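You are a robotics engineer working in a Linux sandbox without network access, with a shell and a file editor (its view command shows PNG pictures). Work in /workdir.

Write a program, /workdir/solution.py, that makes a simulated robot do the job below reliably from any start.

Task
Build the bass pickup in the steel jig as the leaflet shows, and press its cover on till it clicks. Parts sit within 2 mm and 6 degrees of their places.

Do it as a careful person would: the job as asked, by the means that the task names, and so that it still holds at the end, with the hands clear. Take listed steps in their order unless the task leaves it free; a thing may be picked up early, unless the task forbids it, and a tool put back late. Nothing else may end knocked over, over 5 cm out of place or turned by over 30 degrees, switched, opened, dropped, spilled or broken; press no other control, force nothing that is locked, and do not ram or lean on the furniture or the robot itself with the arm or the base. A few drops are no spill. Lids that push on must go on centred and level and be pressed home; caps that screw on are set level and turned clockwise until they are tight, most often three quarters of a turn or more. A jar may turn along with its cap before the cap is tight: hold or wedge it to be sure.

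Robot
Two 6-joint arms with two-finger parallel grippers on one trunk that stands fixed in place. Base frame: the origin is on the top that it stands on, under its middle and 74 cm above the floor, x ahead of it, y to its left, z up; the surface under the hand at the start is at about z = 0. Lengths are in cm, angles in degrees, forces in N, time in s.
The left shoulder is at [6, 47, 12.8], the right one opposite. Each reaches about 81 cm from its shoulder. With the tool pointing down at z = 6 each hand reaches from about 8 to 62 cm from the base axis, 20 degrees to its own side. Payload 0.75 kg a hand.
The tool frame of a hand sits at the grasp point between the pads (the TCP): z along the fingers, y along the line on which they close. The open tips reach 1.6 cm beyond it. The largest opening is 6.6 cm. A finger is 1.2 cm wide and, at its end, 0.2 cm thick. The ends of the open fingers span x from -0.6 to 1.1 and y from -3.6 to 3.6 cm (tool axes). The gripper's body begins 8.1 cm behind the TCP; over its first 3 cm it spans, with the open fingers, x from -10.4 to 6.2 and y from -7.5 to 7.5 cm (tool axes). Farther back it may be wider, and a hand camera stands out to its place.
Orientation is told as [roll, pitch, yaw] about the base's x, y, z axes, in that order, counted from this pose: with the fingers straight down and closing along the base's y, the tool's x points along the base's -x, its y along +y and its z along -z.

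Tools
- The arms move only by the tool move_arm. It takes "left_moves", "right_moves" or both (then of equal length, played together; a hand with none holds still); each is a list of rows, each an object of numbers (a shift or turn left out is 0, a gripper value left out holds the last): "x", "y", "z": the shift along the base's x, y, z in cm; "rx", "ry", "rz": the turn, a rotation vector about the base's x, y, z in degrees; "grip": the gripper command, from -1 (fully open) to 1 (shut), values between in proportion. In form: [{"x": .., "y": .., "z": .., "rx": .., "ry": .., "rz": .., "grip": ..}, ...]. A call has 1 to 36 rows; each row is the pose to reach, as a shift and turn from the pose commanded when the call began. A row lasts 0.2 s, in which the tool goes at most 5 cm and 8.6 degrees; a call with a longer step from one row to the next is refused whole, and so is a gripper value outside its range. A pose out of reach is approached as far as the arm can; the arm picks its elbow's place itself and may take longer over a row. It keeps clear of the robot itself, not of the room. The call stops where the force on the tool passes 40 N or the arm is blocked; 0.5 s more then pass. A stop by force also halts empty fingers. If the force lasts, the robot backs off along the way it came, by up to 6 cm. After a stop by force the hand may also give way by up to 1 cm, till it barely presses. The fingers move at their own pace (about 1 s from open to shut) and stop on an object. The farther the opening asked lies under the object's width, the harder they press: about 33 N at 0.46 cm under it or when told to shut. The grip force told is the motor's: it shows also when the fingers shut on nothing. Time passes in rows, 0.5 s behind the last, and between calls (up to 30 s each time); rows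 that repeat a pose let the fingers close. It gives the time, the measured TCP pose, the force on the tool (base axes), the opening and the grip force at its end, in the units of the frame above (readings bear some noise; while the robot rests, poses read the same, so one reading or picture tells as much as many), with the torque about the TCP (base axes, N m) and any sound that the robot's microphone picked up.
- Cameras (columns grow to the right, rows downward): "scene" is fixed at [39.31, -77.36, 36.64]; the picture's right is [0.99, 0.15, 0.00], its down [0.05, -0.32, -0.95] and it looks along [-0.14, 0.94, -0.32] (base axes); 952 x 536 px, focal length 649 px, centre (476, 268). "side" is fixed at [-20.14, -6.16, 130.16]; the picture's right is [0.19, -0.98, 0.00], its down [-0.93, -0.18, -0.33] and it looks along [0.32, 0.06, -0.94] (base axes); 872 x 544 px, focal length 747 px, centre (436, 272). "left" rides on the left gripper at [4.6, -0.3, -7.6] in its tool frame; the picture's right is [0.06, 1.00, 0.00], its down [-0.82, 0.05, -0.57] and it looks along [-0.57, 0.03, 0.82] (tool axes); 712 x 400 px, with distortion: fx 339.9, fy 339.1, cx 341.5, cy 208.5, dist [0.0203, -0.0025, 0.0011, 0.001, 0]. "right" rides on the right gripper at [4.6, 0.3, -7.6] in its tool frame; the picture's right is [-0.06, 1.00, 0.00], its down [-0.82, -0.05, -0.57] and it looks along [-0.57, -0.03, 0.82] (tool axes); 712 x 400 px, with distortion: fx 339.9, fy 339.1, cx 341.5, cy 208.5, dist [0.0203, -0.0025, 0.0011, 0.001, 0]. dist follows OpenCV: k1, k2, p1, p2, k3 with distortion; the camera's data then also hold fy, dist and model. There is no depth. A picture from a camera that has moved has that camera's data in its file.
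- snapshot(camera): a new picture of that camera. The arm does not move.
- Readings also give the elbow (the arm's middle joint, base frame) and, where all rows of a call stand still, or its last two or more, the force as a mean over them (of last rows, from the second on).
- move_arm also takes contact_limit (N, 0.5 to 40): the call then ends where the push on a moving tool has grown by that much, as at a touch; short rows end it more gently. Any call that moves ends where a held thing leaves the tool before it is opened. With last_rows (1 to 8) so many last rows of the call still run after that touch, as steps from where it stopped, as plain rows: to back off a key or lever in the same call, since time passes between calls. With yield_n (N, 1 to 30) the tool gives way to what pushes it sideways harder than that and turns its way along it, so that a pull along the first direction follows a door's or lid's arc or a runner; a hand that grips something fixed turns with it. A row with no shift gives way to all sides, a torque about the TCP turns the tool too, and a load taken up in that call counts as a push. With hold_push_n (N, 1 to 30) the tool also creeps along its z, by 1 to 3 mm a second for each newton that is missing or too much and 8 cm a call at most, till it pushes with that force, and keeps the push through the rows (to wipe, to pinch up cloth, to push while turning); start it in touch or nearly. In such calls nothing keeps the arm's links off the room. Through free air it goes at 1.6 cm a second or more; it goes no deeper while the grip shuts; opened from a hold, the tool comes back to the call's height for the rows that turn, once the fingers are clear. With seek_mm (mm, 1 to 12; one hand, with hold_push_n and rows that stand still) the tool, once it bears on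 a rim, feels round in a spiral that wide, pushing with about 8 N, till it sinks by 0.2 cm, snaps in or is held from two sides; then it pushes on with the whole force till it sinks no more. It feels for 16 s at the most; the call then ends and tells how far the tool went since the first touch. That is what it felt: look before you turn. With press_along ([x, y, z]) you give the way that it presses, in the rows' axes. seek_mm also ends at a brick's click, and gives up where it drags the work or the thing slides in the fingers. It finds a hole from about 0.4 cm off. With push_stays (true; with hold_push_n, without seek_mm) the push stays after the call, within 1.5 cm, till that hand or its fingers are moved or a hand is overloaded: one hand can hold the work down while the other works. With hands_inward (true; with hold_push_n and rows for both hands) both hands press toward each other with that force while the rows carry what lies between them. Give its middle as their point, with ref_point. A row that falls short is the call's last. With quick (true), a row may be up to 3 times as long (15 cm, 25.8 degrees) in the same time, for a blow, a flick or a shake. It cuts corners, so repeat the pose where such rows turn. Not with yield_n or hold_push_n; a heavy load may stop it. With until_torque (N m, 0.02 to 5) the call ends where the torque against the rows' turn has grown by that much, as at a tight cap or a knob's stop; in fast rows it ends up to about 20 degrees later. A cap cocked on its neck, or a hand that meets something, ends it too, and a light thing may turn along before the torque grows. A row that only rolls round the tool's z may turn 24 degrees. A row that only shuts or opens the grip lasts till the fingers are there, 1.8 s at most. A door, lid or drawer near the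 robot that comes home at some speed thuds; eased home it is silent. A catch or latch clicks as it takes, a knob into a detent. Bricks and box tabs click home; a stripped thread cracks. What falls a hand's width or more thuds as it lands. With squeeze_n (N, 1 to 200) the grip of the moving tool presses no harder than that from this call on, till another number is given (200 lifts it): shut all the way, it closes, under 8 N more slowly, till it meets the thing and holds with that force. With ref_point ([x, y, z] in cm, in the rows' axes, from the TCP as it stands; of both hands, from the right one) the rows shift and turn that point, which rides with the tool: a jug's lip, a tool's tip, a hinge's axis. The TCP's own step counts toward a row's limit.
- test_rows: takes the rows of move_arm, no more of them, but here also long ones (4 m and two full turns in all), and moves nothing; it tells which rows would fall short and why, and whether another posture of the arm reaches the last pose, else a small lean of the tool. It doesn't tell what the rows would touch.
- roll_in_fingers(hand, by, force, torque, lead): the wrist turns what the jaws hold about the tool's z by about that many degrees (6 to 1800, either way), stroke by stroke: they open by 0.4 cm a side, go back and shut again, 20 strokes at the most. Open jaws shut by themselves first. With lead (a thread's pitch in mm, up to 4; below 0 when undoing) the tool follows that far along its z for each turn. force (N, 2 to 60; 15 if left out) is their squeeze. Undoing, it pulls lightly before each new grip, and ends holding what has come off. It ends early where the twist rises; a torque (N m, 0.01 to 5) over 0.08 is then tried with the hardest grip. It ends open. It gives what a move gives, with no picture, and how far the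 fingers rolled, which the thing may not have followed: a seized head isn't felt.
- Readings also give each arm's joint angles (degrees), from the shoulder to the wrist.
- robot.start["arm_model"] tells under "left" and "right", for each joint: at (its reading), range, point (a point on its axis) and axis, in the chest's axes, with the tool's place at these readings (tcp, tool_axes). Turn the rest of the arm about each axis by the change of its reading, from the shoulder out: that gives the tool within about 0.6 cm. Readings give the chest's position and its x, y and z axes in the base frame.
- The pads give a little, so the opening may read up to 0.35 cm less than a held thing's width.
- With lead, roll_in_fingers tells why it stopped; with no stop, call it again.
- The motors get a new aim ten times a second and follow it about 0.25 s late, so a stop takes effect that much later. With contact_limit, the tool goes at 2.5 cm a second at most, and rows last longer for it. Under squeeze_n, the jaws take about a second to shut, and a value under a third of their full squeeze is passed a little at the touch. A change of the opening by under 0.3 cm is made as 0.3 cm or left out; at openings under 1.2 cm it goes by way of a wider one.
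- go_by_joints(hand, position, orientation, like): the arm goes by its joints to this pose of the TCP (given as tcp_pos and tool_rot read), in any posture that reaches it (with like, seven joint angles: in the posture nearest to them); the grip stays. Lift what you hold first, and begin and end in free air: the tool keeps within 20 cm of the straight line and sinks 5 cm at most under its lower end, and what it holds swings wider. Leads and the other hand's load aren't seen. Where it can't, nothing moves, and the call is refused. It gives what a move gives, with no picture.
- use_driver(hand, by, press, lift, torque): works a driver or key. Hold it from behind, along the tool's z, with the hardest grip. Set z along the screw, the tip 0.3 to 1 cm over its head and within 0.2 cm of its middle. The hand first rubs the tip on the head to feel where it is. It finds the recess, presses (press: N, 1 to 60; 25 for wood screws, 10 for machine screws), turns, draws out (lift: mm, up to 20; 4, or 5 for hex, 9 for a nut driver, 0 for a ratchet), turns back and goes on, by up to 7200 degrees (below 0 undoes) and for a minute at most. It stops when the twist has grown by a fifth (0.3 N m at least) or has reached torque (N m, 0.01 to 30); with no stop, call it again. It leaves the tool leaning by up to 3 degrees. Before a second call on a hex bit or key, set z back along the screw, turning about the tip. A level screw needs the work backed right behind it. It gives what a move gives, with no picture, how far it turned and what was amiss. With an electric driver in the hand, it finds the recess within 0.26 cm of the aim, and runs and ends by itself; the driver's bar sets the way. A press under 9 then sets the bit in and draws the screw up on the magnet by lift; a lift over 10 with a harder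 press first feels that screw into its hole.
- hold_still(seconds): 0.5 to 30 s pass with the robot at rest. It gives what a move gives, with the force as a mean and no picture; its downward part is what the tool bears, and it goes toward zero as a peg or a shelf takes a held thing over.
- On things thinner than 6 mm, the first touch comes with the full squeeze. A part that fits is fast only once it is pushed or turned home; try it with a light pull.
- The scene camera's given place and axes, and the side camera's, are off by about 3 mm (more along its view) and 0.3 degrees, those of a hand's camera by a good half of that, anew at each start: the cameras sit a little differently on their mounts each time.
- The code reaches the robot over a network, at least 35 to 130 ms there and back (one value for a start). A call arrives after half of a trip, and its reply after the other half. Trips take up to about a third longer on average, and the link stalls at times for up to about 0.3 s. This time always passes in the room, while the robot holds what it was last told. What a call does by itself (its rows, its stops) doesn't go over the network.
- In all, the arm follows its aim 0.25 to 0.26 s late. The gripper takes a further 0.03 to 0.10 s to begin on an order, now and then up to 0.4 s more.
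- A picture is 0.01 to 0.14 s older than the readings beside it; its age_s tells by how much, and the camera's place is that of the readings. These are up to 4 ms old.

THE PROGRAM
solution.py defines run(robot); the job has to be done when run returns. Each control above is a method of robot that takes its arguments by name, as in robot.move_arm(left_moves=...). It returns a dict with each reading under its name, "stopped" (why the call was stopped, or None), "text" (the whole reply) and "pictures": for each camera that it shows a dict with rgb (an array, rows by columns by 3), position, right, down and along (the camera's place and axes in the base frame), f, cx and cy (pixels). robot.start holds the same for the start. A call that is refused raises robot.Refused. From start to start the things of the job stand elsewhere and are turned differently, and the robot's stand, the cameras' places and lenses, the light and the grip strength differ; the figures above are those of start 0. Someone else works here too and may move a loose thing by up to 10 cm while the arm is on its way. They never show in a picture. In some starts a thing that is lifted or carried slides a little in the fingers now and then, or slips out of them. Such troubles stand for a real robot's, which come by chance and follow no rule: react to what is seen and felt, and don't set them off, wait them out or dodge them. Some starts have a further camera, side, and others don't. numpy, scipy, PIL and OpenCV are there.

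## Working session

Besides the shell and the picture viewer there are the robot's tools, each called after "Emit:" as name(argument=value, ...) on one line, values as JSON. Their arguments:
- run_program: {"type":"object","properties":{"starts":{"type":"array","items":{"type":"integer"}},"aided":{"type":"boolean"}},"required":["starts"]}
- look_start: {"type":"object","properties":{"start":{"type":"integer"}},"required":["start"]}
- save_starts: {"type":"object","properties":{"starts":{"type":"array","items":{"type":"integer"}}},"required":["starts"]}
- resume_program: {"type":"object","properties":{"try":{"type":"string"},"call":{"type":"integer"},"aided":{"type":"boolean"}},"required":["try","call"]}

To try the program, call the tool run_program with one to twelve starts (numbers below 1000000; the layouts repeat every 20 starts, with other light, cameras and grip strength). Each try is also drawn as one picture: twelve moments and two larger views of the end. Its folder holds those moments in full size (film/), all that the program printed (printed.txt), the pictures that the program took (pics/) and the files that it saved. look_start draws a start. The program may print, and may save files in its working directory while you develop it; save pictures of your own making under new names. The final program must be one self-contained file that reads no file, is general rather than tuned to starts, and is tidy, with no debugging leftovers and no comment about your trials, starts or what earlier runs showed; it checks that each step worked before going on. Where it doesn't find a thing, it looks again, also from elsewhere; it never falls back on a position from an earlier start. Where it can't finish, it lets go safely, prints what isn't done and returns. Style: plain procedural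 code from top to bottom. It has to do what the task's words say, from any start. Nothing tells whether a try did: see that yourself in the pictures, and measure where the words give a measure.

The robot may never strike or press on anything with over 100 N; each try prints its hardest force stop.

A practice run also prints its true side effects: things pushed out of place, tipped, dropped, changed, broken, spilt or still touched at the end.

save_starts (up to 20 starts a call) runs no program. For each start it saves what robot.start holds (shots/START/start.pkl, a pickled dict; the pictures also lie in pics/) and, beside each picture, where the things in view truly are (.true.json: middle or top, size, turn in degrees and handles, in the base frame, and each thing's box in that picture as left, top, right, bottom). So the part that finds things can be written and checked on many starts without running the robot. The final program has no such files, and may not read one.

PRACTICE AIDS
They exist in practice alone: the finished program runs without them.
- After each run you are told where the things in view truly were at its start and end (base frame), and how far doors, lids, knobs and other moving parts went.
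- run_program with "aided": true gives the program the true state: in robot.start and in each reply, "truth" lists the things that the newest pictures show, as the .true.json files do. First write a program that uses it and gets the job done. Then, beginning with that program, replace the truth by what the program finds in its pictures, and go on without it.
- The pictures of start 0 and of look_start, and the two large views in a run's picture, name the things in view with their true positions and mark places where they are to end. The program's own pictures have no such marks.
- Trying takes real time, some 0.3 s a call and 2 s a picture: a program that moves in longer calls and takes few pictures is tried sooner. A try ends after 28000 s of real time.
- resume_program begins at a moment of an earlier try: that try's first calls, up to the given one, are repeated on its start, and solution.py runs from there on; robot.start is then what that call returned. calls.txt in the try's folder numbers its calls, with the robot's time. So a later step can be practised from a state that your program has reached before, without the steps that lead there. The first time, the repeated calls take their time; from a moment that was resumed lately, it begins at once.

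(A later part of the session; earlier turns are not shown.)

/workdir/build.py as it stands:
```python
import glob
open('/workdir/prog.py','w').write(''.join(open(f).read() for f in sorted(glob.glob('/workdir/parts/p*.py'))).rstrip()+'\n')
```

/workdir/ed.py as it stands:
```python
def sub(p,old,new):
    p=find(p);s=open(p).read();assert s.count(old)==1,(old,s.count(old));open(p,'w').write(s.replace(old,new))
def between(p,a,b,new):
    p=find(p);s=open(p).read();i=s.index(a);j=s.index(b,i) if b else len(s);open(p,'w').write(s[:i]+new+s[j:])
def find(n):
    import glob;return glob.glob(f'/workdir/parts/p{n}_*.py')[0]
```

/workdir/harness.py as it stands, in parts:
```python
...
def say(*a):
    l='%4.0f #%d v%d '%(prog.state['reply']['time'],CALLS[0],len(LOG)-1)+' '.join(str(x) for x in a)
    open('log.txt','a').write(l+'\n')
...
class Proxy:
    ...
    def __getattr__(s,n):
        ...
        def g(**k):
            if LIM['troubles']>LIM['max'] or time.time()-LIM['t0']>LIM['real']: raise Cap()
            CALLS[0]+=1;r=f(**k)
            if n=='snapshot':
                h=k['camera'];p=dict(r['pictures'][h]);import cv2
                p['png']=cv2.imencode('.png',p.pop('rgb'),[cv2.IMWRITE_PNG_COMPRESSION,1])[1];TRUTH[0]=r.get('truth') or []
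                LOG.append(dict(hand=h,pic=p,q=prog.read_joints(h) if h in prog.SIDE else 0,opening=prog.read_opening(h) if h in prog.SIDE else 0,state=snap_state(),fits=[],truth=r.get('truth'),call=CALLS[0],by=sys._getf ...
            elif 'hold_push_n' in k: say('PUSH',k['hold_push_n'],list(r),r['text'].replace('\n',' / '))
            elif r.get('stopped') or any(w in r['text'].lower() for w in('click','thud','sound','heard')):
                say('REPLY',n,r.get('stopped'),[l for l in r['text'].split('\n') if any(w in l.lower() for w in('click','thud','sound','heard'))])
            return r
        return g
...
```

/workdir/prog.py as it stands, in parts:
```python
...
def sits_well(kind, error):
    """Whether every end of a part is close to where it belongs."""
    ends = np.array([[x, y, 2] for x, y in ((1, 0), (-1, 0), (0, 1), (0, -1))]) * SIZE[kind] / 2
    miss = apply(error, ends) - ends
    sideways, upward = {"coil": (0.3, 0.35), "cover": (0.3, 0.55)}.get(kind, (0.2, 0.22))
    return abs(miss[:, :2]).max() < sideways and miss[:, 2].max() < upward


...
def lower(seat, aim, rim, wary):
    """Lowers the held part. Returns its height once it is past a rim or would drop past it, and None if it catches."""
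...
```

```bash
cd /workdir && python3 - <<'EOF'
from ed import sub
sub(7,'{"coil": (0.3, 0.35), "cover"','{"coil": (0.3, 0.42), "cover"')
s=open('harness.py').read()
s=s.replace("say('PUSH',k['hold_push_n'],list(r),r['text'].replace('\\n',' / '))","say('PUSH',k['hold_push_n'],r.get('heard'),r['stopped'],r['left_force'],r['right_force'])")
s=s.replace("elif r.get('stopped') or any(w in r['text'].lower() for w in('click','thud','sound','heard')):","elif r.get('stopped') or r.get('heard'):")
s=s.replace("[l for l in r['text'].split('\\n') if any(w in l.lower() for w in('click','thud','sound','heard'))])","r.get('heard'))")
open('harness.py','w').write(s)
EOF
python3 build.py
```

```text
(no output)
```

Emit:
run_program(starts=[6,13,16,8], aided=true)

```text
start 6: the program ran to its end; ended at 527 s after 294 calls; force stops 0; side effects: none; picture: runs/027_start6/film.png
truly, at the start (base frame, cm): base plate middle [29.8, 26.3, 1.6], turned -157.0 degrees; ferrite bar middle [7.7, 16.7, 2.0], turned -89.0 degrees; wound coil middle [14.2, 26.4, 1.4], turned -111.0 degrees; ferrite bar middle [12.3, 16.7, 2.0], turned -89.0 degrees; wound coil middle [25.6, 15.7, 1.6], turned -153.0 degrees; pole piece middle [23.5, -14.2, 1.8], turned -178.0 degrees; pole piece middle [1.2, -30.5, 0.9], turned -130.0 degrees; pole piece middle [4.1, -34.4, 0.9], turned -47.0 degrees; pole piece middle [10.3, -34.0, 0.9], turned 85.0 degrees; pole piece middle [18.5, -14.3, 1.8], turned -152.0 degrees; pole piece middle [21.5, -29.7, 1.8], turned -86.0 degrees; pole piece middle [28.6, -17.0, 1.8], turned -84.0 degrees; pole piece middle [18.5, -31.2, 0.5], turned -175.0 degrees; pickup cover middle [23.2, -21.6, 2.1], turned -89.0 degrees; leaflet middle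 [42.5, -2.0, 13.3], turned -90.0 degrees; steel pickup jig middle [15.0, -2.0, 1.0], turned -90.0 degrees
truly, at the end (base frame, cm): base plate middle [15.0, -2.0, 2.6], turned 90.0 degrees; ferrite bar middle [13.8, -2.0, 2.4], turned -90.0 degrees; wound coil middle [16.1, -2.0, 3.5], turned 90.0 degrees; ferrite bar middle [16.1, -2.0, 2.4], turned -90.0 degrees; wound coil middle [13.8, -2.0, 3.5], turned 90.0 degrees; pole piece middle [13.8, -4.7, 3.7], turned 149.0 degrees; pole piece middle [1.2, -30.5, 0.9], turned -130.0 degrees; pole piece middle [4.1, -34.4, 0.9], turned -47.0 degrees; pole piece middle [10.3, -34.0, 0.9], turned 85.0 degrees; pole piece middle [18.5, -14.3, 1.8], turned -152.0 degrees; pole piece middle [13.8, -1.1, 3.7], turned -147.0 degrees; pole piece middle [13.8, -2.9, 3.7], turned 121.0 degrees; pole piece middle [18.5, -31.2, 0.5], turned -175.0 degrees; pickup cover middle [23.2, -21.6, 2.1], turned -89.0 degrees; pole board middle [17.2, -21.7, 0.7], turned -89.0 degrees; coil board middle [17.5, 16.9, 0.8], turned -89.0 degrees
the right arm was stopped: it fell short
the right arm was stopped: it fell short
the right arm was stopped: it fell short
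the right arm was stopped: it fell short
the right arm was stopped: it fell short
the right arm was stopped: it fell short
the right arm was stopped: it fell short
the right arm was stopped: it fell short
the right arm was stopped: it fell short
the right arm was stopped: it fell short
CAPPED 10
end t 527.1 real 439 built 8 calls 294 pics 82

start 13: the program ran to its end; ended at 312 s after 180 calls; force stops 0; side effects: none; picture: runs/027_start13/film.png
truly, at the start (base frame, cm): base plate middle [26.6, 28.1, 1.8], turned -88.0 degrees; ferrite bar middle [8.0, 27.3, 2.0], turned -88.0 degrees; wound coil middle [28.9, 36.9, 1.5], turned -157.0 degrees; ferrite bar middle [12.6, 27.5, 2.0], turned -88.0 degrees; wound coil middle [20.8, 27.8, 1.6], turned -88.0 degrees; pole piece middle [15.8, -21.9, 0.9], turned 131.0 degrees; pole piece middle [0.8, -20.3, 0.9], turned 49.0 degrees; pole piece middle [2.3, -16.7, 0.9], turned -101.0 degrees; pole piece middle [10.3, -25.1, 0.9], turned 7.0 degrees; pole piece middle [16.7, -14.4, 1.8], turned -115.0 degrees; pole piece middle [17.1, -17.8, 1.8], turned -83.0 degrees; pole piece middle [24.3, -20.0, 1.8], turned 42.0 degrees; pole piece middle [15.0, -4.2, 1.8], turned 118.0 degrees; pickup cover middle [24.7, -12.3, 2.1], turned -176.0 degrees; leaflet middle [42.8, 11.1, 13.3], turned -91.0 degrees; pole board middle [17.0, -12.5, 0.7], turned -90.0 degrees
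truly, at the end (base frame, cm): base plate middle [15.0, 8.0, 2.6], turned 90.0 degrees; ferrite bar middle [8.0, 27.3, 2.0], turned -88.0 degrees; wound coil middle [28.9, 36.9, 1.5], turned -157.0 degrees; ferrite bar middle [12.6, 27.5, 2.0], turned -88.0 degrees; wound coil middle [20.8, 27.8, 1.6], turned -88.0 degrees; pole piece middle [15.8, -21.9, 0.9], turned 131.0 degrees; pole piece middle [0.8, -20.3, 0.9], turned 49.0 degrees; pole piece middle [2.3, -16.7, 0.9], turned -101.0 degrees; pole piece middle [10.3, -25.1, 0.9], turned 7.0 degrees; pole piece middle [16.7, -14.4, 1.8], turned -115.0 degrees; pole piece middle [17.1, -17.8, 1.8], turned -83.0 degrees; pole piece middle [24.3, -20.0, 1.8], turned 42.0 degrees; pole piece middle [15.0, -4.2, 1.8], turned 118.0 degrees; pickup cover middle [24.7, -12.3, 2.1], turned -176.0 degrees; coil board middle [17.8, 27.7, 0.8], turned -88.0 degrees; steel pickup jig middle [15.0, 8.0, 1.0], turned -90.0 degrees
the left arm was stopped: it fell short
the left arm was stopped: it fell short
the left arm was stopped: it fell short
the left arm was stopped: it fell short
the left arm was stopped: it fell short
the left arm was stopped: it fell short
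the left arm was stopped: it fell short
the left arm was stopped: it fell short
the left arm was stopped: it fell short
the left arm was stopped: it fell short
CAPPED 10
end t 312.4 real 234 built 1 calls 180 pics 51

start 16: the program ran to its end; ended at 281 s after 151 calls; force stops 0; side effects: none; picture: runs/027_start16/film.png
truly, at the start (base frame, cm): base plate middle [25.8, 23.5, 1.8], turned -90.0 degrees; ferrite bar middle [7.2, 23.5, 2.0], turned -90.0 degrees; wound coil middle [30.1, 30.8, 1.5], turned -179.0 degrees; ferrite bar middle [11.8, 23.5, 2.0], turned -90.0 degrees; wound coil middle [18.6, 15.4, 1.6], turned -14.0 degrees; pole piece middle [14.2, -16.6, 1.8], turned -174.0 degrees; pole piece middle [10.0, -32.4, 0.9], turned -32.0 degrees; pole piece middle [2.1, -25.6, 0.9], turned 45.0 degrees; pole piece middle [5.8, -28.7, 0.9], turned 153.0 degrees; pole piece middle [17.9, -13.2, 1.8], turned -151.0 degrees; pole piece middle [17.1, -9.1, 1.8], turned -98.0 degrees; pole piece middle [25.2, -22.4, 1.8], turned -103.0 degrees; pole piece middle [28.2, -22.3, 1.8], turned -157.0 degrees; pickup cover middle [23.6, -15.2, 2.1], turned -87.0 degrees; leaflet middle [42.7, 3.3, 13.3], turned -90.0 degrees; steel pickup jig middle [15.0, 3.0, 1.0], turned -90.0 degrees
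truly, at the end (base frame, cm): base plate middle [15.0, 3.0, 2.6], turned 90.0 degrees; ferrite bar middle [7.2, 23.5, 2.0], turned -90.0 degrees; wound coil middle [30.1, 30.8, 1.5], turned -179.0 degrees; ferrite bar middle [11.8, 23.5, 2.0], turned -90.0 degrees; wound coil middle [18.6, 15.4, 1.6], turned -14.0 degrees; pole piece middle [14.2, -16.6, 1.8], turned -174.0 degrees; pole piece middle [10.0, -32.4, 0.9], turned -32.0 degrees; pole piece middle [2.1, -25.6, 0.9], turned 45.0 degrees; pole piece middle [5.8, -28.7, 0.9], turned 153.0 degrees; pole piece middle [17.9, -13.2, 1.8], turned -151.0 degrees; pole piece middle [17.1, -9.1, 1.8], turned -98.0 degrees; pole piece middle [25.2, -22.4, 1.8], turned -103.0 degrees; pole piece middle [28.2, -22.3, 1.8], turned -157.0 degrees; pickup cover middle [23.6, -15.2, 2.1], turned -87.0 degrees; coil board middle [17.0, 23.5, 0.8], turned -90.0 degrees; steel pickup jig middle [15.0, 3.0, 1.0], turned -90.0 degrees
the plate is not where it was
the left arm was stopped: it fell short
the left arm was stopped: it fell short
the left arm was stopped: it fell short
the left arm was stopped: it fell short
the left arm was stopped: it fell short
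the left arm was stopped: it fell short
the left arm was stopped: it fell short
the left arm was stopped: it fell short
the left arm was stopped: it fell short
CAPPED 10
end t 281.2 real 214 built 1 calls 151 pics 46

start 8: the program ran to its end; ended at 1262 s after 726 calls; force stops 0; side effects: bp pole4 is still touched; picture: runs/027_start8/film.png
truly, at the start (base frame, cm): base plate middle [43.0, 34.4, 1.8], turned -179.0 degrees; ferrite bar middle [22.2, 28.5, 2.0], turned -90.0 degrees; wound coil middle [21.9, 20.1, 1.6], turned -167.0 degrees; ferrite bar middle [26.8, 28.5, 2.0], turned -90.0 degrees; wound coil middle [42.8, 23.2, 1.6], turned -54.0 degrees; pole piece middle [36.3, -4.9, 1.8], turned 150.0 degrees; pole piece middle [18.9, -20.9, 0.9], turned -87.0 degrees; pole piece middle [24.5, -22.9, 0.9], turned 93.0 degrees; pole piece middle [21.8, -15.6, 1.8], turned 83.0 degrees; pole piece middle [42.2, -5.3, 1.8], turned 145.0 degrees; pole piece middle [45.5, -8.2, 0.5], turned -95.0 degrees; pole piece middle [32.1, -12.0, 1.8], turned -70.0 degrees; pole piece middle [42.6, -15.9, 1.8], turned -145.0 degrees; pickup cover middle [38.0, -12.5, 2.1], turned -90.0 degrees; pole board middle [32.0, -12.5, 0.7], turned -90.0 degrees; coil board middle [32.0, 28.5, 0.8], turned -90.0 degrees
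truly, at the end (base frame, cm): base plate middle [30.0, 8.0, 2.6], turned 90.0 degrees; ferrite bar middle [31.2, 8.0, 2.4], turned 90.0 degrees; wound coil middle [28.9, 8.0, 3.5], turned -90.0 degrees; ferrite bar middle [28.9, 8.0, 2.4], turned -90.0 degrees; wound coil middle [31.2, 8.0, 3.5], turned 90.0 degrees; pole piece middle [29.5, 7.4, 5.0], turned -60.0 degrees; pole piece middle [18.9, -20.9, 0.9], turned -87.0 degrees; pole piece middle [24.5, -22.9, 0.9], turned 93.0 degrees; pole piece middle [21.8, -15.6, 1.8], turned 83.0 degrees; pole piece middle [29.8, 5.8, 5.4], turned -92.0 degrees; pole piece middle [45.5, -8.2, 0.5], turned -95.0 degrees; pole piece middle [30.9, 6.1, 4.6], turned 110.0 degrees; pole piece middle [42.6, -15.9, 1.8], turned -145.0 degrees; pickup cover middle [38.0, -12.5, 2.1], turned -90.0 degrees; steel pickup jig middle [30.0, 8.0, 1.0], turned -90.0 degrees; pole board middle [32.0, -12.5, 0.7], turned -90.0 degrees
the pole is not where it was
the pole is not where it was
the pole does not go into its seat
the pole does not go into its seat
the right arm cannot reach there
the pole does not go into its seat
the pole does not go into its seat
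the pole does not show in its seat
the pole is not where it was
the pole does not go into its seat
CAPPED 10
end t 1262.2 real 1069 built 5 calls 726 pics 212
```

```bash
cd /workdir; for s in 6 13 16; do grep -m1 -B4 -A8 "fell short" runs/027_start$s/log.txt | cut -c1-210; echo; done; head -c 600 runs/027_start13/calls.txt; echo; tail -n 8 runs/027_start13/calls.txt | cut -c1-300; ls runs/027_start13
```

```text
 477 #258 v80   lowered 0.7032043364704492
 477 #258 v80    lift 0.20
 486 #263 v81  hole [0.9  1.18] True
 486 #263 v81 PART pole 3
 494 #267 v81 TROUBLE in send the right arm was stopped: it fell short
 494 #267 v81 PART pole 3
 497 #270 v81 TROUBLE in send the right arm was stopped: it fell short
 497 #270 v81 PART pole 3
 501 #273 v81 TROUBLE in send the right arm was stopped: it fell short
 501 #273 v81 PART pole 3
 504 #276 v81 TROUBLE in send the right arm was stopped: it fell short
 504 #276 v81 PART pole 3
 508 #279 v81 TROUBLE in send the right arm was stopped: it fell short

 172 #87 v30  seated plate mm [-0.   0.1 -0.4] deg [0.1 0.9 0.1] sh 0.93/238 | est-true [ 0.2 -0.1  0. ] tilt 1/0
 172 #87 v30 PART bar 0
 182 #91 v31   again 0.05 bar [ 8.33 27.14  1.98] sh 0.83/65 | est-true [ 0.3 -0.2 -0. ] tilt 0/0
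 186 #93 v32   again 0.01 bar [ 8.34 27.14  1.97] sh 0.74/65 | est-true [ 0.3 -0.2 -0. ] tilt 0/0
 193 #98 v32 TROUBLE in send the left arm was stopped: it fell short
 193 #98 v32 PART bar 0
 195 #100 v33   again 0.02 bar [ 8.33 27.13  1.98] sh 0.78/65 | est-true [ 0.3 -0.2 -0. ] tilt 0/0
 198 #102 v34   again 0.02 bar [ 8.34 27.12  1.96] sh 0.78/65 | est-true [ 0.3 -0.2 -0. ] tilt 0/0
 205 #107 v34 TROUBLE in send the left arm was stopped: it fell short
 205 #107 v34 PART bar 0
 207 #109 v35   again 0.01 bar [ 8.34 27.12  1.97] sh 0.80/65 | est-true [ 0.3 -0.2 -0. ] tilt 0/0
 211 #111 v36   again 0.01 bar [ 8.34 27.13  1.96] sh 0.77/65 | est-true [ 0.3 -0.2 -0. ] tilt 0/0
 218 #116 v36 TROUBLE in send the left arm was stopped: it fell short

 209 #101 v35  seated plate mm [ 0.7 -0.1 -0.1] deg [0.  0.7 0. ] sh 0.99/70 | est-true [-0.2  0.2  0. ] tilt 1/0
 209 #101 v35 PART bar 0
 218 #105 v36   again 0.17 bar [ 7.17 23.68  1.91] sh 0.89/65 | est-true [-0.   0.2 -0.1] tilt 0/0
 222 #107 v37   again 0.08 bar [ 7.24 23.69  1.91] sh 0.89/65 | est-true [ 0.   0.2 -0.1] tilt 0/0
 227 #111 v37 TROUBLE in send the left arm was stopped: it fell short
 227 #111 v37 PART bar 0
 229 #113 v38   again 0.01 bar [ 7.25 23.69  1.9 ] sh 0.85/65 | est-true [ 0.1  0.2 -0.1] tilt 0/0
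 234 #116 v38 TROUBLE in send the left arm was stopped: it fell short
 234 #116 v38 PART bar 0
 236 #118 v39   again 0.01 bar [ 7.25 23.69  1.91] sh 0.79/65 | est-true [ 0.1  0.2 -0.1] tilt 0/0
 240 #121 v39 TROUBLE in send the left arm was stopped: it fell short
 240 #121 v39 PART bar 0
 242 #123 v40   again 0.01 bar [ 7.25 23.69  1.92] sh 0.83/65 | est-true [ 0.1  0.2 -0.1] tilt 0/0

1 0.8 s go_by_joints
2 1.7 s go_by_joints
3 4.7 s move_arm
4 4.8 s snapshot
5 9.0 s move_arm
6 9.1 s snapshot
7 11.5 s move_arm
8 11.6 s snapshot
9 14.1 s move_arm
10 14.2 s snapshot
11 16.9 s move_arm
12 17.0 s snapshot
13 19.7 s move_arm
14 19.8 s snapshot
15 22.4 s move_arm
16 22.6 s snapshot
17 25.0 s move_arm
18 25.2 s snapshot
19 29.7 s move_arm
20 32.3 s move_arm
21 32.5 s snapshot
22 34.9 s move_arm
23 35.0 s snapshot
24 37.7 s move_arm
25 37.8 s snapshot
26 40.7 s move_arm
27 40.8 s snapshot
28 43.7 s move_arm
29 43.8 s snapshot
30 46.3 s move_arm
31 46.4 s snapshot
32 51.6 s move_arm
173 303.2 s move_arm
174 303.3 s snapshot
175 304.9 s move_arm
176 306.9 s move_arm
177 309.1 s move_arm
178 310.1 s move_arm
179 311.6 s move_arm
180 312.4 s go_by_joints
calls.txt
ck_107.pkl
ck_116.pkl
ck_125.pkl
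ck_134.pkl
ck_143.pkl
ck_152.pkl
ck_161.pkl
ck_170.pkl
ck_180.pkl
ck_59.pkl
ck_87.pkl
ck_98.pkl
film
film.png
log.pkl
log.txt
pics
printed.txt
solution.py
```

```bash
cd /workdir && grep -v settle runs/027_start8/log.txt | sed -n '/PART pole/,$p' | cut -c1-185 | head -62; head -1 runs/027_start8/log.txt | cut -c1-220
```

```text
 368 #188 v60 PART pole 0
 374 #191 v61   again inf pole [36.3  -5.04  1.85] sh 0.00/0 | est-true [-0.  -0.1  0.1] tilt 0/0
 393 #198 v63  looked about [36.3  -5.04  1.85] co[ 38.  -12.7   2.3]0.94 ba[48.9  4.3  0.1]0.63 po[ 24.4 -23.    1. ]0.93 po[ 18.8 -21.3   1. ]0.91 po[ 21.7 -15.8   2. ]0.93 po[ 32.1 -
 393 #198 v63 TROUBLE in approach the pole is not where it was
 393 #198 v63 PART pole 0
 397 #200 v64   again inf pole [37.56 -4.59  1.8 ] sh 0.00/0 | est-true [ 1.3  0.3 -0. ] tilt 0/0
 403 #204 v66  looked about [37.56 -4.59  1.8 ] co[ 38.  -12.7   2.3]0.94 ba[48.9  4.3  0.1]0.63 po[ 24.4 -23.    1. ]0.93 po[ 18.8 -21.3   1. ]0.91 po[ 21.7 -15.8   2. ]0.93 po[ 32.1 -
 403 #204 v66 TROUBLE in approach the pole is not where it was
 403 #204 v66 PART pole 0
 407 #206 v67   again 0.07 pole [ 32.12 -12.19   1.98] sh 0.00/0 | est-true [ 0.  -0.2  0.2] tilt 0/0
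 411 #208 v68   again 0.07 pole [ 32.17 -12.18   2.02] sh 0.00/0 | est-true [ 0.1 -0.2  0.2] tilt 0/0
 418 #212 v68  picked right w 0.79 pinch [0.03 0.   1.32] axis [-0.14  0.   -0.99] q [49. 27. 90.  7. 69. 46.]
 425 #215 v69    held mm [-0.1  0.1  0.2] deg [ 0.1  2.2 -0. ] sh 0.65/47 pinch [-0.01 -0.    1.3 ] w 0.79
 425 #215 v69   aim side 2.26 h 2.55 work [0.3 0.5 0.1] off [-0.2  0.1] sh 0.48/137 | est-true [ 0.2 -0.2  0.1] tilt 2/1 F [-5.9, -10.9, -3.0]
 431 #219 v70   aim side 0.09 h 1.84 work [-0.3  0.1 -0.2] off [-0.2  0.1] sh 0.45/104 | est-true [ 0.3 -0.2  0.1] tilt 0/1 F [-2.9, -3.5, 0.0]
 431 #219 v70    lift 0.16
 434 #221 v71   aim side 0.13 h 1.33 work [ 1.1 -0.2 -0.1] off [-0.2  0.1] sh 0.55/100 | est-true [ 0.3 -0.2  0. ] tilt 1/1 F [-0.7, -1.4, 1.2]
 437 #223 v72   aim side inf h 1.46 work [ 3.4  4.2 -1.9] off [-0.2  0.1] sh 0.54/97 | est-true [ 0.3 -0.2 -0. ] tilt 1/1 F [-4.6, -8.2, 1.4]
 439 #224 v72   lowered None
 442 #226 v73    held mm [ 1.3 -0.1  0. ] deg [-0.  -1.1 -0. ] sh 0.78/23 pinch [-0.12  0.    1.3 ] w 0.79
 442 #226 v73   aim side 1.75 h 1.93 work [-4.1  3.5  2.5] off [-0.2  0.1] sh 0.54/124 | est-true [ 0.2 -0.3 -0. ] tilt 1/2 F [-0.4, -3.0, -0.5]
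 447 #230 v74   aim side 1.02 h 2.00 work [ 4.4  2.5 -1.4] off [-0.2  0.1] sh 0.49/100 | est-true [ 0.2 -0.3 -0. ] tilt 1/1 F [-7.2, -14.6, -4.5]
 450 #232 v75   aim side 0.46 h 1.65 work [ 0.2  0.2 -0.1] off [-0.2  0.1] sh 0.53/115 | est-true [ 0.3 -0.4  0. ] tilt 0/1 F [-2.7, -5.3, -1.0]
 456 #236 v76   aim side 0.67 h 1.56 work [-6.   3.2  2.6] off [-0.2  0.1] sh 0.47/110 | est-true [ 0.2 -0.3  0. ] tilt 0/1 F [0.7, 2.8, 1.9]
 460 #239 v77    held mm [ 0.1 -0.  -0.1] deg [-0.  -0.2 -0. ] sh 0.79/24 pinch [-0.13  0.01  1.31] w 0.79
 460 #239 v77   aim side 2.11 h 2.55 work [ 0.2  0.2 -0.4] off [-0.2  0.1] sh 0.43/166 | est-true [ 0.3 -0.4  0. ] tilt 0/1 F [-2.5, -6.6, -1.5]
 466 #243 v78   aim side 0.51 h 1.15 work [-6.1  3.7  2.8] off [-0.2  0.1] sh 0.50/134 | est-true [ 0.3 -0.3  0. ] tilt 1/1 F [-5.7, -11.6, -3.8]
 470 #246 v79   aim side 0.90 h 2.09 work [ 3.2  3.2 -1.3] off [-0.2  0.1] sh 0.51/122 | est-true [ 0.2 -0.4 -0. ] tilt 0/1 F [0.7, 0.3, -1.0]
 475 #250 v80   aim side 0.65 h 1.30 work [-4.2  4.6  3.3] off [-0.2  0.1] sh 0.52/114 | est-true [ 0.3 -0.4  0. ] tilt 0/1 F [2.3, 4.2, 1.2]
 480 #253 v81    held mm [-0.1  0.  -0.1] deg [ 0.1  0.4 -0. ] sh 0.82/24 pinch [-0.13  0.01  1.32] w 0.79
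 480 #253 v81   aim side 1.82 h 2.11 work [-6.5  3.8  3.5] off [-0.2  0.1] sh 0.50/129 | est-true [ 0.2 -0.3 -0. ] tilt 0/1 F [4.5, 7.3, 1.1]
 485 #256 v82   aim side 0.24 h 1.58 work [-4.2  3.7  3.1] off [-0.2  0.1] sh 0.51/101 | est-true [ 0.2 -0.3 -0. ] tilt 0/1 F [0.2, 4.2, 1.4]
 488 #259 v83   aim side 0.13 h 1.81 work [-5.3  2.5  2.9] off [-0.2  0.1] sh 0.51/109 | est-true [ 0.2 -0.3  0. ] tilt 0/1 F [2.9, 8.5, 3.1]
 492 #262 v84   aim side 0.69 h 2.17 work [ 0.7 -0.1  0.3] off [-0.2  0.1] sh 0.50/136 | est-true [ 0.2 -0.3  0. ] tilt 0/1 F [-2.0, -3.9, -0.9]
 496 #265 v85    held mm [ 0.  -0.  -0.1] deg [-0.1 -0.  -0. ] sh 0.83/24 pinch [-0.13  0.01  1.33] w 0.79
 496 #265 v85   aim side 1.89 h 2.54 work [-5.4  4.1  3.6] off [-0.2  0.1] sh 0.49/132 | est-true [ 0.2 -0.4  0. ] tilt 0/1 F [-0.4, -4.4, -1.0]
 502 #269 v86   aim side 0.20 h 1.74 work [-2.7  3.7  3.3] off [-0.2  0.1] sh 0.53/105 | est-true [ 0.2 -0.3 -0. ] tilt 0/1 F [4.7, 8.8, 2.2]
 507 #272 v87   aim side 0.40 h 2.07 work [-5.7  1.7  3.4] off [-0.1 -0.1] sh 0.52/118 | est-true [ 0.3 -0.4 -0.1] tilt 0/1 F [-8.7, -18.6, -3.1]
 513 #276 v88   aim side 0.75 h 2.20 work [ 2.   1.9 -1.3] off [-0.1 -0.1] sh 0.52/100 | est-true [ 0.3 -0.3 -0. ] tilt 0/1 F [-2.8, -5.8, -2.4]
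 516 #277 v88 TROUBLE in insert the pole does not go into its seat
 516 #277 v88  place pole [21.  4.] -90
 527 #281 v88 PART pole 0
 529 #283 v89   again 0.15 pole [21.15  4.    0.9 ] sh 0.00/0 | est-true [ 0.2 -0.3  0. ] tilt 0/0
 532 #285 v90   again 0.07 pole [21.22  4.02  0.88] sh 0.00/0 | est-true [ 0.3 -0.3 -0. ] tilt 0/0
 540 #289 v90  picked right w 0.79 pinch [-0.03 -0.    1.26] axis [-0.14 -0.   -0.99] q [ 72.  35.  77.   4.  60. 160.]
 543 #291 v91    held mm [-0.3 -0.2  0.1] deg [-0.3  0.2 -0. ] sh 0.84/25 pinch [0.   0.01 1.25] w 0.79
 543 #291 v91   aim side 1.98 h 2.75 work [-5.8  3.   2.1] off [-0.1 -0.1] sh 0.46/134 | est-true [ 0.2 -0.2  0.1] tilt 0/0 F [-7.3, -17.2, -3.7]
 546 #293 v92   aim side 0.01 h 1.59 work [-5.6  2.7  2.7] off [-0.1 -0.1] sh 0.51/130 | est-true [ 0.2 -0.3  0.1] tilt 0/1 F [-4.6, -7.4, -2.9]
 546 #293 v92    lift 0.24
 549 #295 v93   aim side 0.56 h 1.30 work [ 0.4  0.2 -0. ] off [-0.1 -0.1] sh 0.48/124 | est-true [ 0.3 -0.3 -0. ] tilt 0/1 F [5.5, 12.1, 5.6]
 552 #296 v93   lowered None
 554 #298 v94    held mm [-0.  -0.1  0.1] deg [-0.4  0.1  0. ] sh 0.83/25 pinch [0.   0.01 1.24] w 0.79
 554 #298 v94   aim side 2.15 h 2.50 work [ 0.2  0.5 -0. ] off [-0.1 -0.1] sh 0.45/159 | est-true [ 0.2 -0.3  0. ] tilt 1/1 F [-2.7, -6.0, -1.8]
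 559 #301 v95   aim side 0.44 h 1.52 work [-4.3  2.2  2.7] off [-0.1 -0.1] sh 0.50/115 | est-true [ 0.3 -0.3 -0. ] tilt 0/1 F [-8.7, -16.0, -3.7]
 564 #305 v96   aim side 0.26 h 1.82 work [-5.6  3.4  2.8] off [0.1 0. ] sh 0.54/107 | est-true [ 0.3 -0.3  0. ] tilt 0/1 F [-2.7, -6.1, -2.1]
 568 #308 v97   aim side 0.10 h 1.77 work [-6.6  4.   2.4] off [0.1 0. ] sh 0.50/128 | est-true [ 0.3 -0.3  0. ] tilt 0/1 F [-2.6, -5.6, -1.8]
 568 #308 v97    lift 0.24
 571 #310 v98   aim side 0.53 h 1.29 work [ 0.2  0.2 -0. ] off [0.1 0. ] sh 0.48/119 | est-true [ 0.3 -0.2 -0. ] tilt 1/2 F [2.3, 2.0, 3.2]
 574 #311 v98   lowered None
 576 #313 v99    held mm [-0.   0.1 -0.2] deg [ 0.3 -0.6 -0. ] sh 0.73/24 pinch [0.02 0.01 1.26] w 0.79
 576 #313 v99   aim side 1.97 h 2.21 work [-6.1  3.7  2.4] off [0.1 0. ] sh 0.49/167 | est-true [ 0.2 -0.3  0.1] tilt 1/2 F [5.1, 12.0, 2.9]
 582 #317 v100   aim side 0.22 h 1.77 work [-4.8  4.3  2.4] off [0.1 0. ] sh 0.52/105 | est-true [ 0.3 -0.3  0.1] tilt 0/1 F [-7.6, -13.6, -3.1]
 139 #76 v29 survey jig [31.15  8.46 90.55] leaflet [ 49.  -16.5  28.2] [(array([32.88, 29.  ]), 90, array([ 8.62, 12.5 ])), (array([ 31.88, -12.25]), 90, array([ 8.88, 12.5 ]))] [8, 3] co[ 38.  -12.7   2.3]0.94 pl[43.9 
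```

```bash
cd /workdir; ls; wc -l parts/*.py; cat parts/p1_geometry.py parts/p2_motion.py
```

```text
__pycache__
ba.py
build.py
dbg.py
dev.py
ed.py
ev.py
exp1.py
harness.py
kin.py
kin0.py
lg.py
models.py
mont.py
mot.py
parts
parts_c5
parts_old
pics
plot.py
prog.py
runs
shots
solution.py
start0
sv.py
t1.py
t10.py
t11.py
t12.py
t13.py
t14.py
t15.py
t16.py
t17.py
t18.py
t19.py
t2.py
t20.py
t21.py
t22.py
t23.py
t24.py
t25.py
t26.py
t27.py
t28.py
t29.py
t3.py
t30.py
t31.py
t4.py
t5.py
t6.py
t7.py
t8.py
t9.py
tmp
vis.py
  184 parts/p1_geometry.py
  168 parts/p2_motion.py
  305 parts/p3_vision.py
  275 parts/p4_finder.py
  193 parts/p5_planning.py
   94 parts/p6_survey.py
  469 parts/p7_build.py
 1688 total
"""Builds the bass pickup in its jig: base plate, two bars, two coils, eight poles, cover.

Lengths are in cm. A pose is a 4 x 4 matrix. A part's frame sits in the middle of its
underside, with x along its length and z up.
"""
import cv2
import numpy as np
from scipy.spatial.transform import Rotation

SIDE = {"left": 1, "right": -1}
TOOL_DOWN = np.diag([-1.0, 1.0, -1.0, 1.0])
UPPER_ARM, FOREARM, HAND, ELBOW_SET = 30.594, 30.0, 20.0, 11.31

state = {}
arms = {}


class Trouble(Exception):
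    """A step did not go as planned."""


# ---------------------------------------------------------------- poses

def turn(axis, degrees):
    """Poses turned about axis 0, 1 or 2."""
    angle = np.radians(degrees)
    pose = np.tile(np.eye(4), np.shape(angle) + (1, 1))
    i, j = (axis + 1) % 3, (axis + 2) % 3
    pose[..., i, i] = pose[..., j, j] = np.cos(angle)
    pose[..., j, i] = np.sin(angle)
    pose[..., i, j] = -np.sin(angle)
    return pose


def shift(x=0.0, y=0.0, z=0.0):
    offset = np.stack(np.broadcast_arrays(x, y, z), -1)
    pose = np.tile(np.eye(4), offset.shape[:-1] + (1, 1))
    pose[..., :3, 3] = offset
    return pose


def invert(pose):
    return np.linalg.inv(pose)


def apply(pose, points):
    return np.asarray(points) @ np.swapaxes(pose[..., :3, :3], -1, -2) + pose[..., None, :3, 3]


def from_twist(twist):
    """The pose for a shift and a rotation vector (radians)."""
    pose = shift(*twist[:3])
    pose[:3, :3] = cv2.Rodrigues(np.array(twist[3:], float))[0]
    return pose


def to_twist(pose):
    return np.concatenate([pose[..., :3, 3], Rotation.from_matrix(pose[..., :3, :3]).as_rotvec()], -1)


def heading(pose):
    return np.degrees(np.arctan2(pose[1, 0], pose[0, 0]))


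def tilt(pose):
    return np.degrees(np.arccos(np.clip(pose[..., 2, 2], -1, 1)))


def unit(vector):
    return vector / (np.linalg.norm(vector, axis=-1, keepdims=True) + 1e-12)


def grid(*axes):
    return [a.ravel() for a in np.meshgrid(*axes, indexing="ij")]


# ---------------------------------------------------------------- arm model

def shoulder(hand):
    return shift(6, 47 * SIDE[hand], 12.8)


def forward(hand, q):
    """The tool pose that six joint angles give on an ideal arm."""
    q, sign = np.moveaxis(q, -1, 0), -SIDE[hand]
    return (shoulder(hand) @ turn(2, sign * q[0]) @ turn(1, q[1] + ELBOW_SET) @ shift(z=UPPER_ARM)
            @ turn(1, q[2] - ELBOW_SET) @ shift(z=FOREARM) @ turn(2, sign * q[3]) @ turn(1, q[4])
            @ turn(2, sign * q[5]) @ shift(z=HAND))


def backward(hand, tool):
    """The joint angles of an ideal arm for a tool pose."""
    x, y, z = np.moveaxis(tool[..., :3, 3] - HAND * tool[..., :3, 2] - shoulder(hand)[:3, 3], -1, 0)
    bend = np.arccos(np.clip((x * x + y * y + z * z - UPPER_ARM ** 2 - FOREARM ** 2)
                             / (2 * UPPER_ARM * FOREARM), -1, 1))
    lean = np.arctan2(np.hypot(x, y), z) - np.arctan2(FOREARM * np.sin(bend), UPPER_ARM + FOREARM * np.cos(bend))
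    waist, lean, bend = np.degrees([np.arctan2(y, x), lean, bend])
    wrist = turn(1, -lean - bend) @ turn(2, -waist) @ tool
    roll, spin = np.degrees([np.arctan2(wrist[..., 1, 2], wrist[..., 0, 2]),
                             np.arctan2(wrist[..., 2, 1], -wrist[..., 2, 0])])
    sign = -SIDE[hand]
    return np.stack([sign * waist, lean - ELBOW_SET, bend + ELBOW_SET, sign * roll, tilt(wrist), sign * spin], -1)


def weight_load(q):
    """How hard the arm's own weight loads the shoulder and the elbow (about 1 at work)."""
    elbow = np.sin(np.radians(q[..., 1] + q[..., 2]))
    return np.stack([0.92 * np.sin(np.radians(q[..., 1] + ELBOW_SET)) + 0.6 * elbow, elbow], -1)


# What is unknown about each arm, with its likely size: six joint offsets and the bending of
# two joints (degrees), then the twists of the arm's foot and of its camera.
ARM_DOUBT = np.array([2, 1, 1, 3, 2, 4, 0.5, 0.5,
                      0.15, 0.15, 0.15, 0.002, 0.002, 0.002,
                      0.2, 0.2, 0.35, 0.004, 0.004, 0.004])


def joint_error(q, errors):
    error = errors[:6] + np.zeros_like(q)
    error[..., 1:3] += errors[6:8] * (weight_load(q) - 1)
    return error


def foot_error(hand, errors):
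    return shoulder(hand) @ from_twist(errors[8:14]) @ invert(shoulder(hand))


def tool_pose(hand, q, errors=None):
    """Where the tool truly is when the joints read q."""
    errors = arms[hand]["errors"] if errors is None else errors
    return foot_error(hand, errors) @ forward(hand, q + joint_error(q, errors))


def joints_for(hand, tool):
    """What the joints read when the tool truly is at this pose."""
    errors = arms[hand]["errors"]
    q = backward(hand, invert(foot_error(hand, errors)) @ tool)
    return q - joint_error(q - errors[:6], errors)


def camera_mount(hand, errors=None):
    errors = arms[hand]["errors"] if errors is None else errors
    return arms[hand]["mount"] @ from_twist(errors[14:])


def camera_pose(view):
    return tool_pose(view["hand"], view["q"]) @ camera_mount(view["hand"])


def jig_pose(place=None):
    x, y, yaw = state["jig"] if place is None else place
    return shift(x, y) @ turn(2, yaw)


def calibration_misfit(values):
    """How badly a guess of the jig's place and of both arms' errors explains all sightings."""
    misfit = []
    for hand, errors in zip(SIDE, values[3:].reshape(2, -1)):
        arm = arms[hand]
        to_camera = invert(camera_mount(hand, errors))
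        misfit.append(errors / ARM_DOUBT)
        for seen, weight in arm["finger sightings"]:
            misfit.append(weight @ to_twist(invert(seen) @ to_camera))
        if arm["jig sightings"]:
            q, seen, weight = (np.array(column) for column in zip(*arm["jig sightings"]))
            expected = to_camera @ invert(tool_pose(hand, q, errors)) @ jig_pose(values[:3])
            miss = (weight @ to_twist(invert(seen) @ expected)[..., None])[..., 0]
            misfit.append((miss / (1 + (miss ** 2).sum(1, keepdims=True) / 40) ** 0.25).ravel())
    return np.concatenate(misfit)


def calibrate(rounds=2):
    """Updates the jig's place and the errors of both arms."""
    values = np.concatenate([state["jig"]] + [arms[hand]["errors"] for hand in SIDE])
    scale = np.concatenate([[3, 3, 10], ARM_DOUBT, ARM_DOUBT])
    for _ in range(rounds):
        misfit = calibration_misfit(values)
        slope = np.array([calibration_misfit(values + step) - misfit for step in np.diag(scale * 1e-4)]) / 1e-4
        values = values - scale * np.linalg.solve(slope @ slope.T + 0.01 * np.eye(len(values)), slope @ misfit)
    state["jig"] = values[:3]
    for hand, errors in zip(SIDE, values[3:].reshape(2, -1)):
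        arms[hand]["errors"] = errors


# ---------------------------------------------------------------- motion

WIDEST = 6.6
JOINT_LOW = np.array([-65, -90, 24, -150, 12, -172])
JOINT_HIGH = np.array([76.4, 66, 170, 150, 123, 172])
FARTHEST_LOW, FARTHEST_HIGH = JOINT_LOW - 4, JOINT_HIGH + [0.4, 2, 4, 4, 2, 2]


def read_pose(hand):
    reply = state["reply"]
    pose = shift(*reply[hand + "_tcp_pos"])
    pose[:3, :3] = Rotation.from_euler("xyz", reply[hand + "_tool_rot"], degrees=True).as_matrix()
    return pose @ TOOL_DOWN


def read_joints(hand):
    return backward(hand, read_pose(hand))


def read_opening(hand):
    return state["reply"][hand + "_gripper_width"]


def tool_now(hand):
    return tool_pose(hand, read_joints(hand))


def slack(q):
    """The command lead that just bears the arm's weight, and the further lead that friction takes up."""
    load = weight_load(q)[0]
    return np.array([0, -0.95 * load, -0.4, 0, 0, 0]), np.array([0.03, 0.45 + 0.5 * abs(load), 0.12, 0, 0, 0])


def as_row(start, pose):
    step = np.concatenate([pose[:3, 3] - start[:3, 3], np.degrees(to_twist(pose @ invert(start))[3:])])
    return dict(zip(("x", "y", "z", "rx", "ry", "rz"), map(float, step)))


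def set_command(hand, q):
    """Sends the arm to q outright, after which the pose that it is commanded to is known."""
    pose = forward(hand, q)
    angles = Rotation.from_matrix((pose @ TOOL_DOWN)[:3, :3]).as_euler("xyz", degrees=True)
    state["reply"] = state["robot"].go_by_joints(hand=hand, position=pose[:3, 3].tolist(), orientation=angles.tolist())
    arms[hand].update(command=q, lead=np.zeros(6), way=np.zeros(6))


def back_off(hand):
    """Lifts the hand a little after a call that left its commanded pose unknown."""
    state["reply"] = state["robot"].move_arm(**{hand + "_moves": [{"z": z} for z in (1.0, 2.5, 4.0, 4.0)]})
    q = np.clip(read_joints(hand), JOINT_LOW, JOINT_HIGH - 1)
    set_command(hand, q + slack(q)[0])


def send(hand, commands, opening=None, **options):
    """Plays joint commands as rows of tool poses."""
    arm, poses = arms[hand], []
    start, last = forward(hand, arm["command"]), arm["command"]
    for command in commands:
        path = forward(hand, np.linspace(last, command, 13))
        step = np.linalg.norm(to_twist(invert(path[:-1]) @ path[1:]).reshape(-1, 2, 3), axis=2)
        count = int(12 * (step / [4.5, 0.125]).max()) + 1
        poses += list(forward(hand, np.linspace(last, command, count + 1)[1:]))
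        last = command
    while poses:
        rows = []
        for pose in poses[:36]:
            row = as_row(start, pose)
            if np.linalg.norm([row["rx"], row["ry"], row["rz"]]) > 80:
                break
            rows.append(row if opening is None else dict(row, grip=float(1 - 2 * min(opening, WIDEST) / WIDEST)))
        reply = state["reply"] = state["robot"].move_arm(**{hand + "_moves": rows}, **options)
        start, poses = poses[len(rows) - 1], poses[len(rows):]
        if reply["stopped"] or "out of reach" in reply["text"] or \
                np.linalg.norm(read_pose(hand)[:3, 3] - start[:3, 3]) > 4:
            back_off(hand)
            raise Trouble("the %s arm was stopped: %s" % (hand, reply["stopped"] or "it fell short"))
    arm["command"] = last


def follow(hand, path, opening=None, learn=0.5):
    """Moves through joint readings, leading each joint by its sag and friction.

    The move ends with a small shake of the shoulder's command, which lets the joints come to
    rest close to their aim. What they still miss is added to the lead.
    """
    arm, last, commands = arms[hand], read_joints(hand), []
    for q in path:
        arm["way"] = np.where(abs(q - last) > 0.02, np.sign(q - last), arm["way"] * [1, 0, 1, 1, 1, 1])
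        sag, friction = slack(q)
        way = arm["way"][1]
        lead = sag + arm["lead"] + arm["way"] * friction + [0, arm["shoulder lead"][way], 0, 0, 0, 0]
        if way and not commands:
            commands.append(last + lead)
        commands.append(q + lead)
        last = q
    rest, shake = commands[-1].copy(), np.array([0, 0.4, 0, 0, 0, 0])
    rest[1] = last[1] + sag[1]
    commands = commands + commands[-1:] if way else commands[:-1]
    send(hand, commands + [rest - shake, rest + shake, rest], opening)
    miss = learn * np.clip(last - read_joints(hand), -0.5, 0.5)
    arm["lead"] = np.clip(arm["lead"] + miss * [1, 0, 1, 1, 1, 1], -0.8, 0.8)
    if way:
        arm["shoulder lead"][way] = np.clip(arm["shoulder lead"][way] + miss[1], -1, 1)


def reachable(q):
    return np.all((q > FARTHEST_LOW) & (q < FARTHEST_HIGH), -1)


def glide(hand, goal, opening=None, pace=1.5, learn=0.5):
    """Moves the tool along a straight line and slows down toward its end."""
    start = tool_now(hand)
    twist = to_twist(invert(start) @ goal)
    count = int(max(np.linalg.norm(twist[:3]) / pace, np.linalg.norm(twist[3:]) / 0.08)) + 2
    shares = 1 - (1 - np.arange(1, count + 1) / count) ** 1.6
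    path = joints_for(hand, np.array([start @ from_twist(twist * share) for share in shares]))
    if not reachable(path[-1]):
        raise Trouble("the %s arm cannot reach there" % hand)
    follow(hand, np.clip(path, FARTHEST_LOW, FARTHEST_HIGH), opening, learn)


def settle(hand, goal, point, across, upright, tries=2):
    """Creeps until a point that rides with the tool is where the goal pose puts it.

    Small errors are left to the light joints, since the shoulder sticks. Returns the miss.
    """
    point = np.append(point, 1)
    weight = np.array([1, 1, 0.6, 2, 2, 4])

    def gap(tools, tool):
        return np.concatenate([((tools - tool) @ point)[..., :3], to_twist(tools @ invert(tool))[..., 3:]], -1)

    for attempt in range(tries + 1):
        q = read_joints(hand)
        tool = tool_pose(hand, q)
        miss = gap(goal, tool)
        if attempt == tries or (np.hypot(*miss[:2]) + 3 * max(abs(miss[5]) - 0.004, 0) < across
                                and abs(miss[2]) < upright and np.hypot(*miss[3:5]) < 0.025):
            return miss
        slope = (gap(tool_pose(hand, q + 0.01 * np.eye(6)), tool) / 0.01 * weight).T
        step = np.linalg.solve(slope, miss * weight)
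        if abs(step[1]) < 0.3:
            step = np.insert(np.linalg.lstsq(np.delete(slope, 1, 1), miss * weight, rcond=None)[0], 1, 0)
            step *= 0.6 if np.linalg.norm(miss[:3]) < 0.12 else 0.8
        step = np.clip(step, -3, 3)
        sag = slack(q)
        kept = arms[hand]["command"] - q - sag[0] - arms[hand]["way"] * sag[1]
        arms[hand]["lead"] = np.clip(kept * [1, 0, 1, 1, 1, 1], -0.8, 0.8)
        follow(hand, [np.minimum(q + step, FARTHEST_HIGH)], learn=0.5 if step[1] else 0)


def set_opening(hand, opening, rows=4, **options):
    send(hand, [arms[hand]["command"]] * rows, opening, **options)


def wake(robot):
    state.clear()
    state.update(robot=robot, reply=robot.start, things=[], built=[], boards=[], offset=np.eye(4),
                 leaflet=(MAP_X[-1], MAP_Y[0], MAP_Y[-1]))
    for hand in SIDE:
        arms[hand] = {"errors": np.zeros(len(ARM_DOUBT)), "shoulder lead": {-1: -0.2, 0: 0.0, 1: -0.1},
                      "mount": invert(read_pose(hand)) @ picture_pose(robot.start["pictures"][hand]),
                      "finger sightings": [], "jig sightings": [], "table tone": np.array([-0.24, -0.2, 4.7])}
    for hand in SIDE:
        q = read_joints(hand)
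        set_command(hand, q + slack(q)[0])
```

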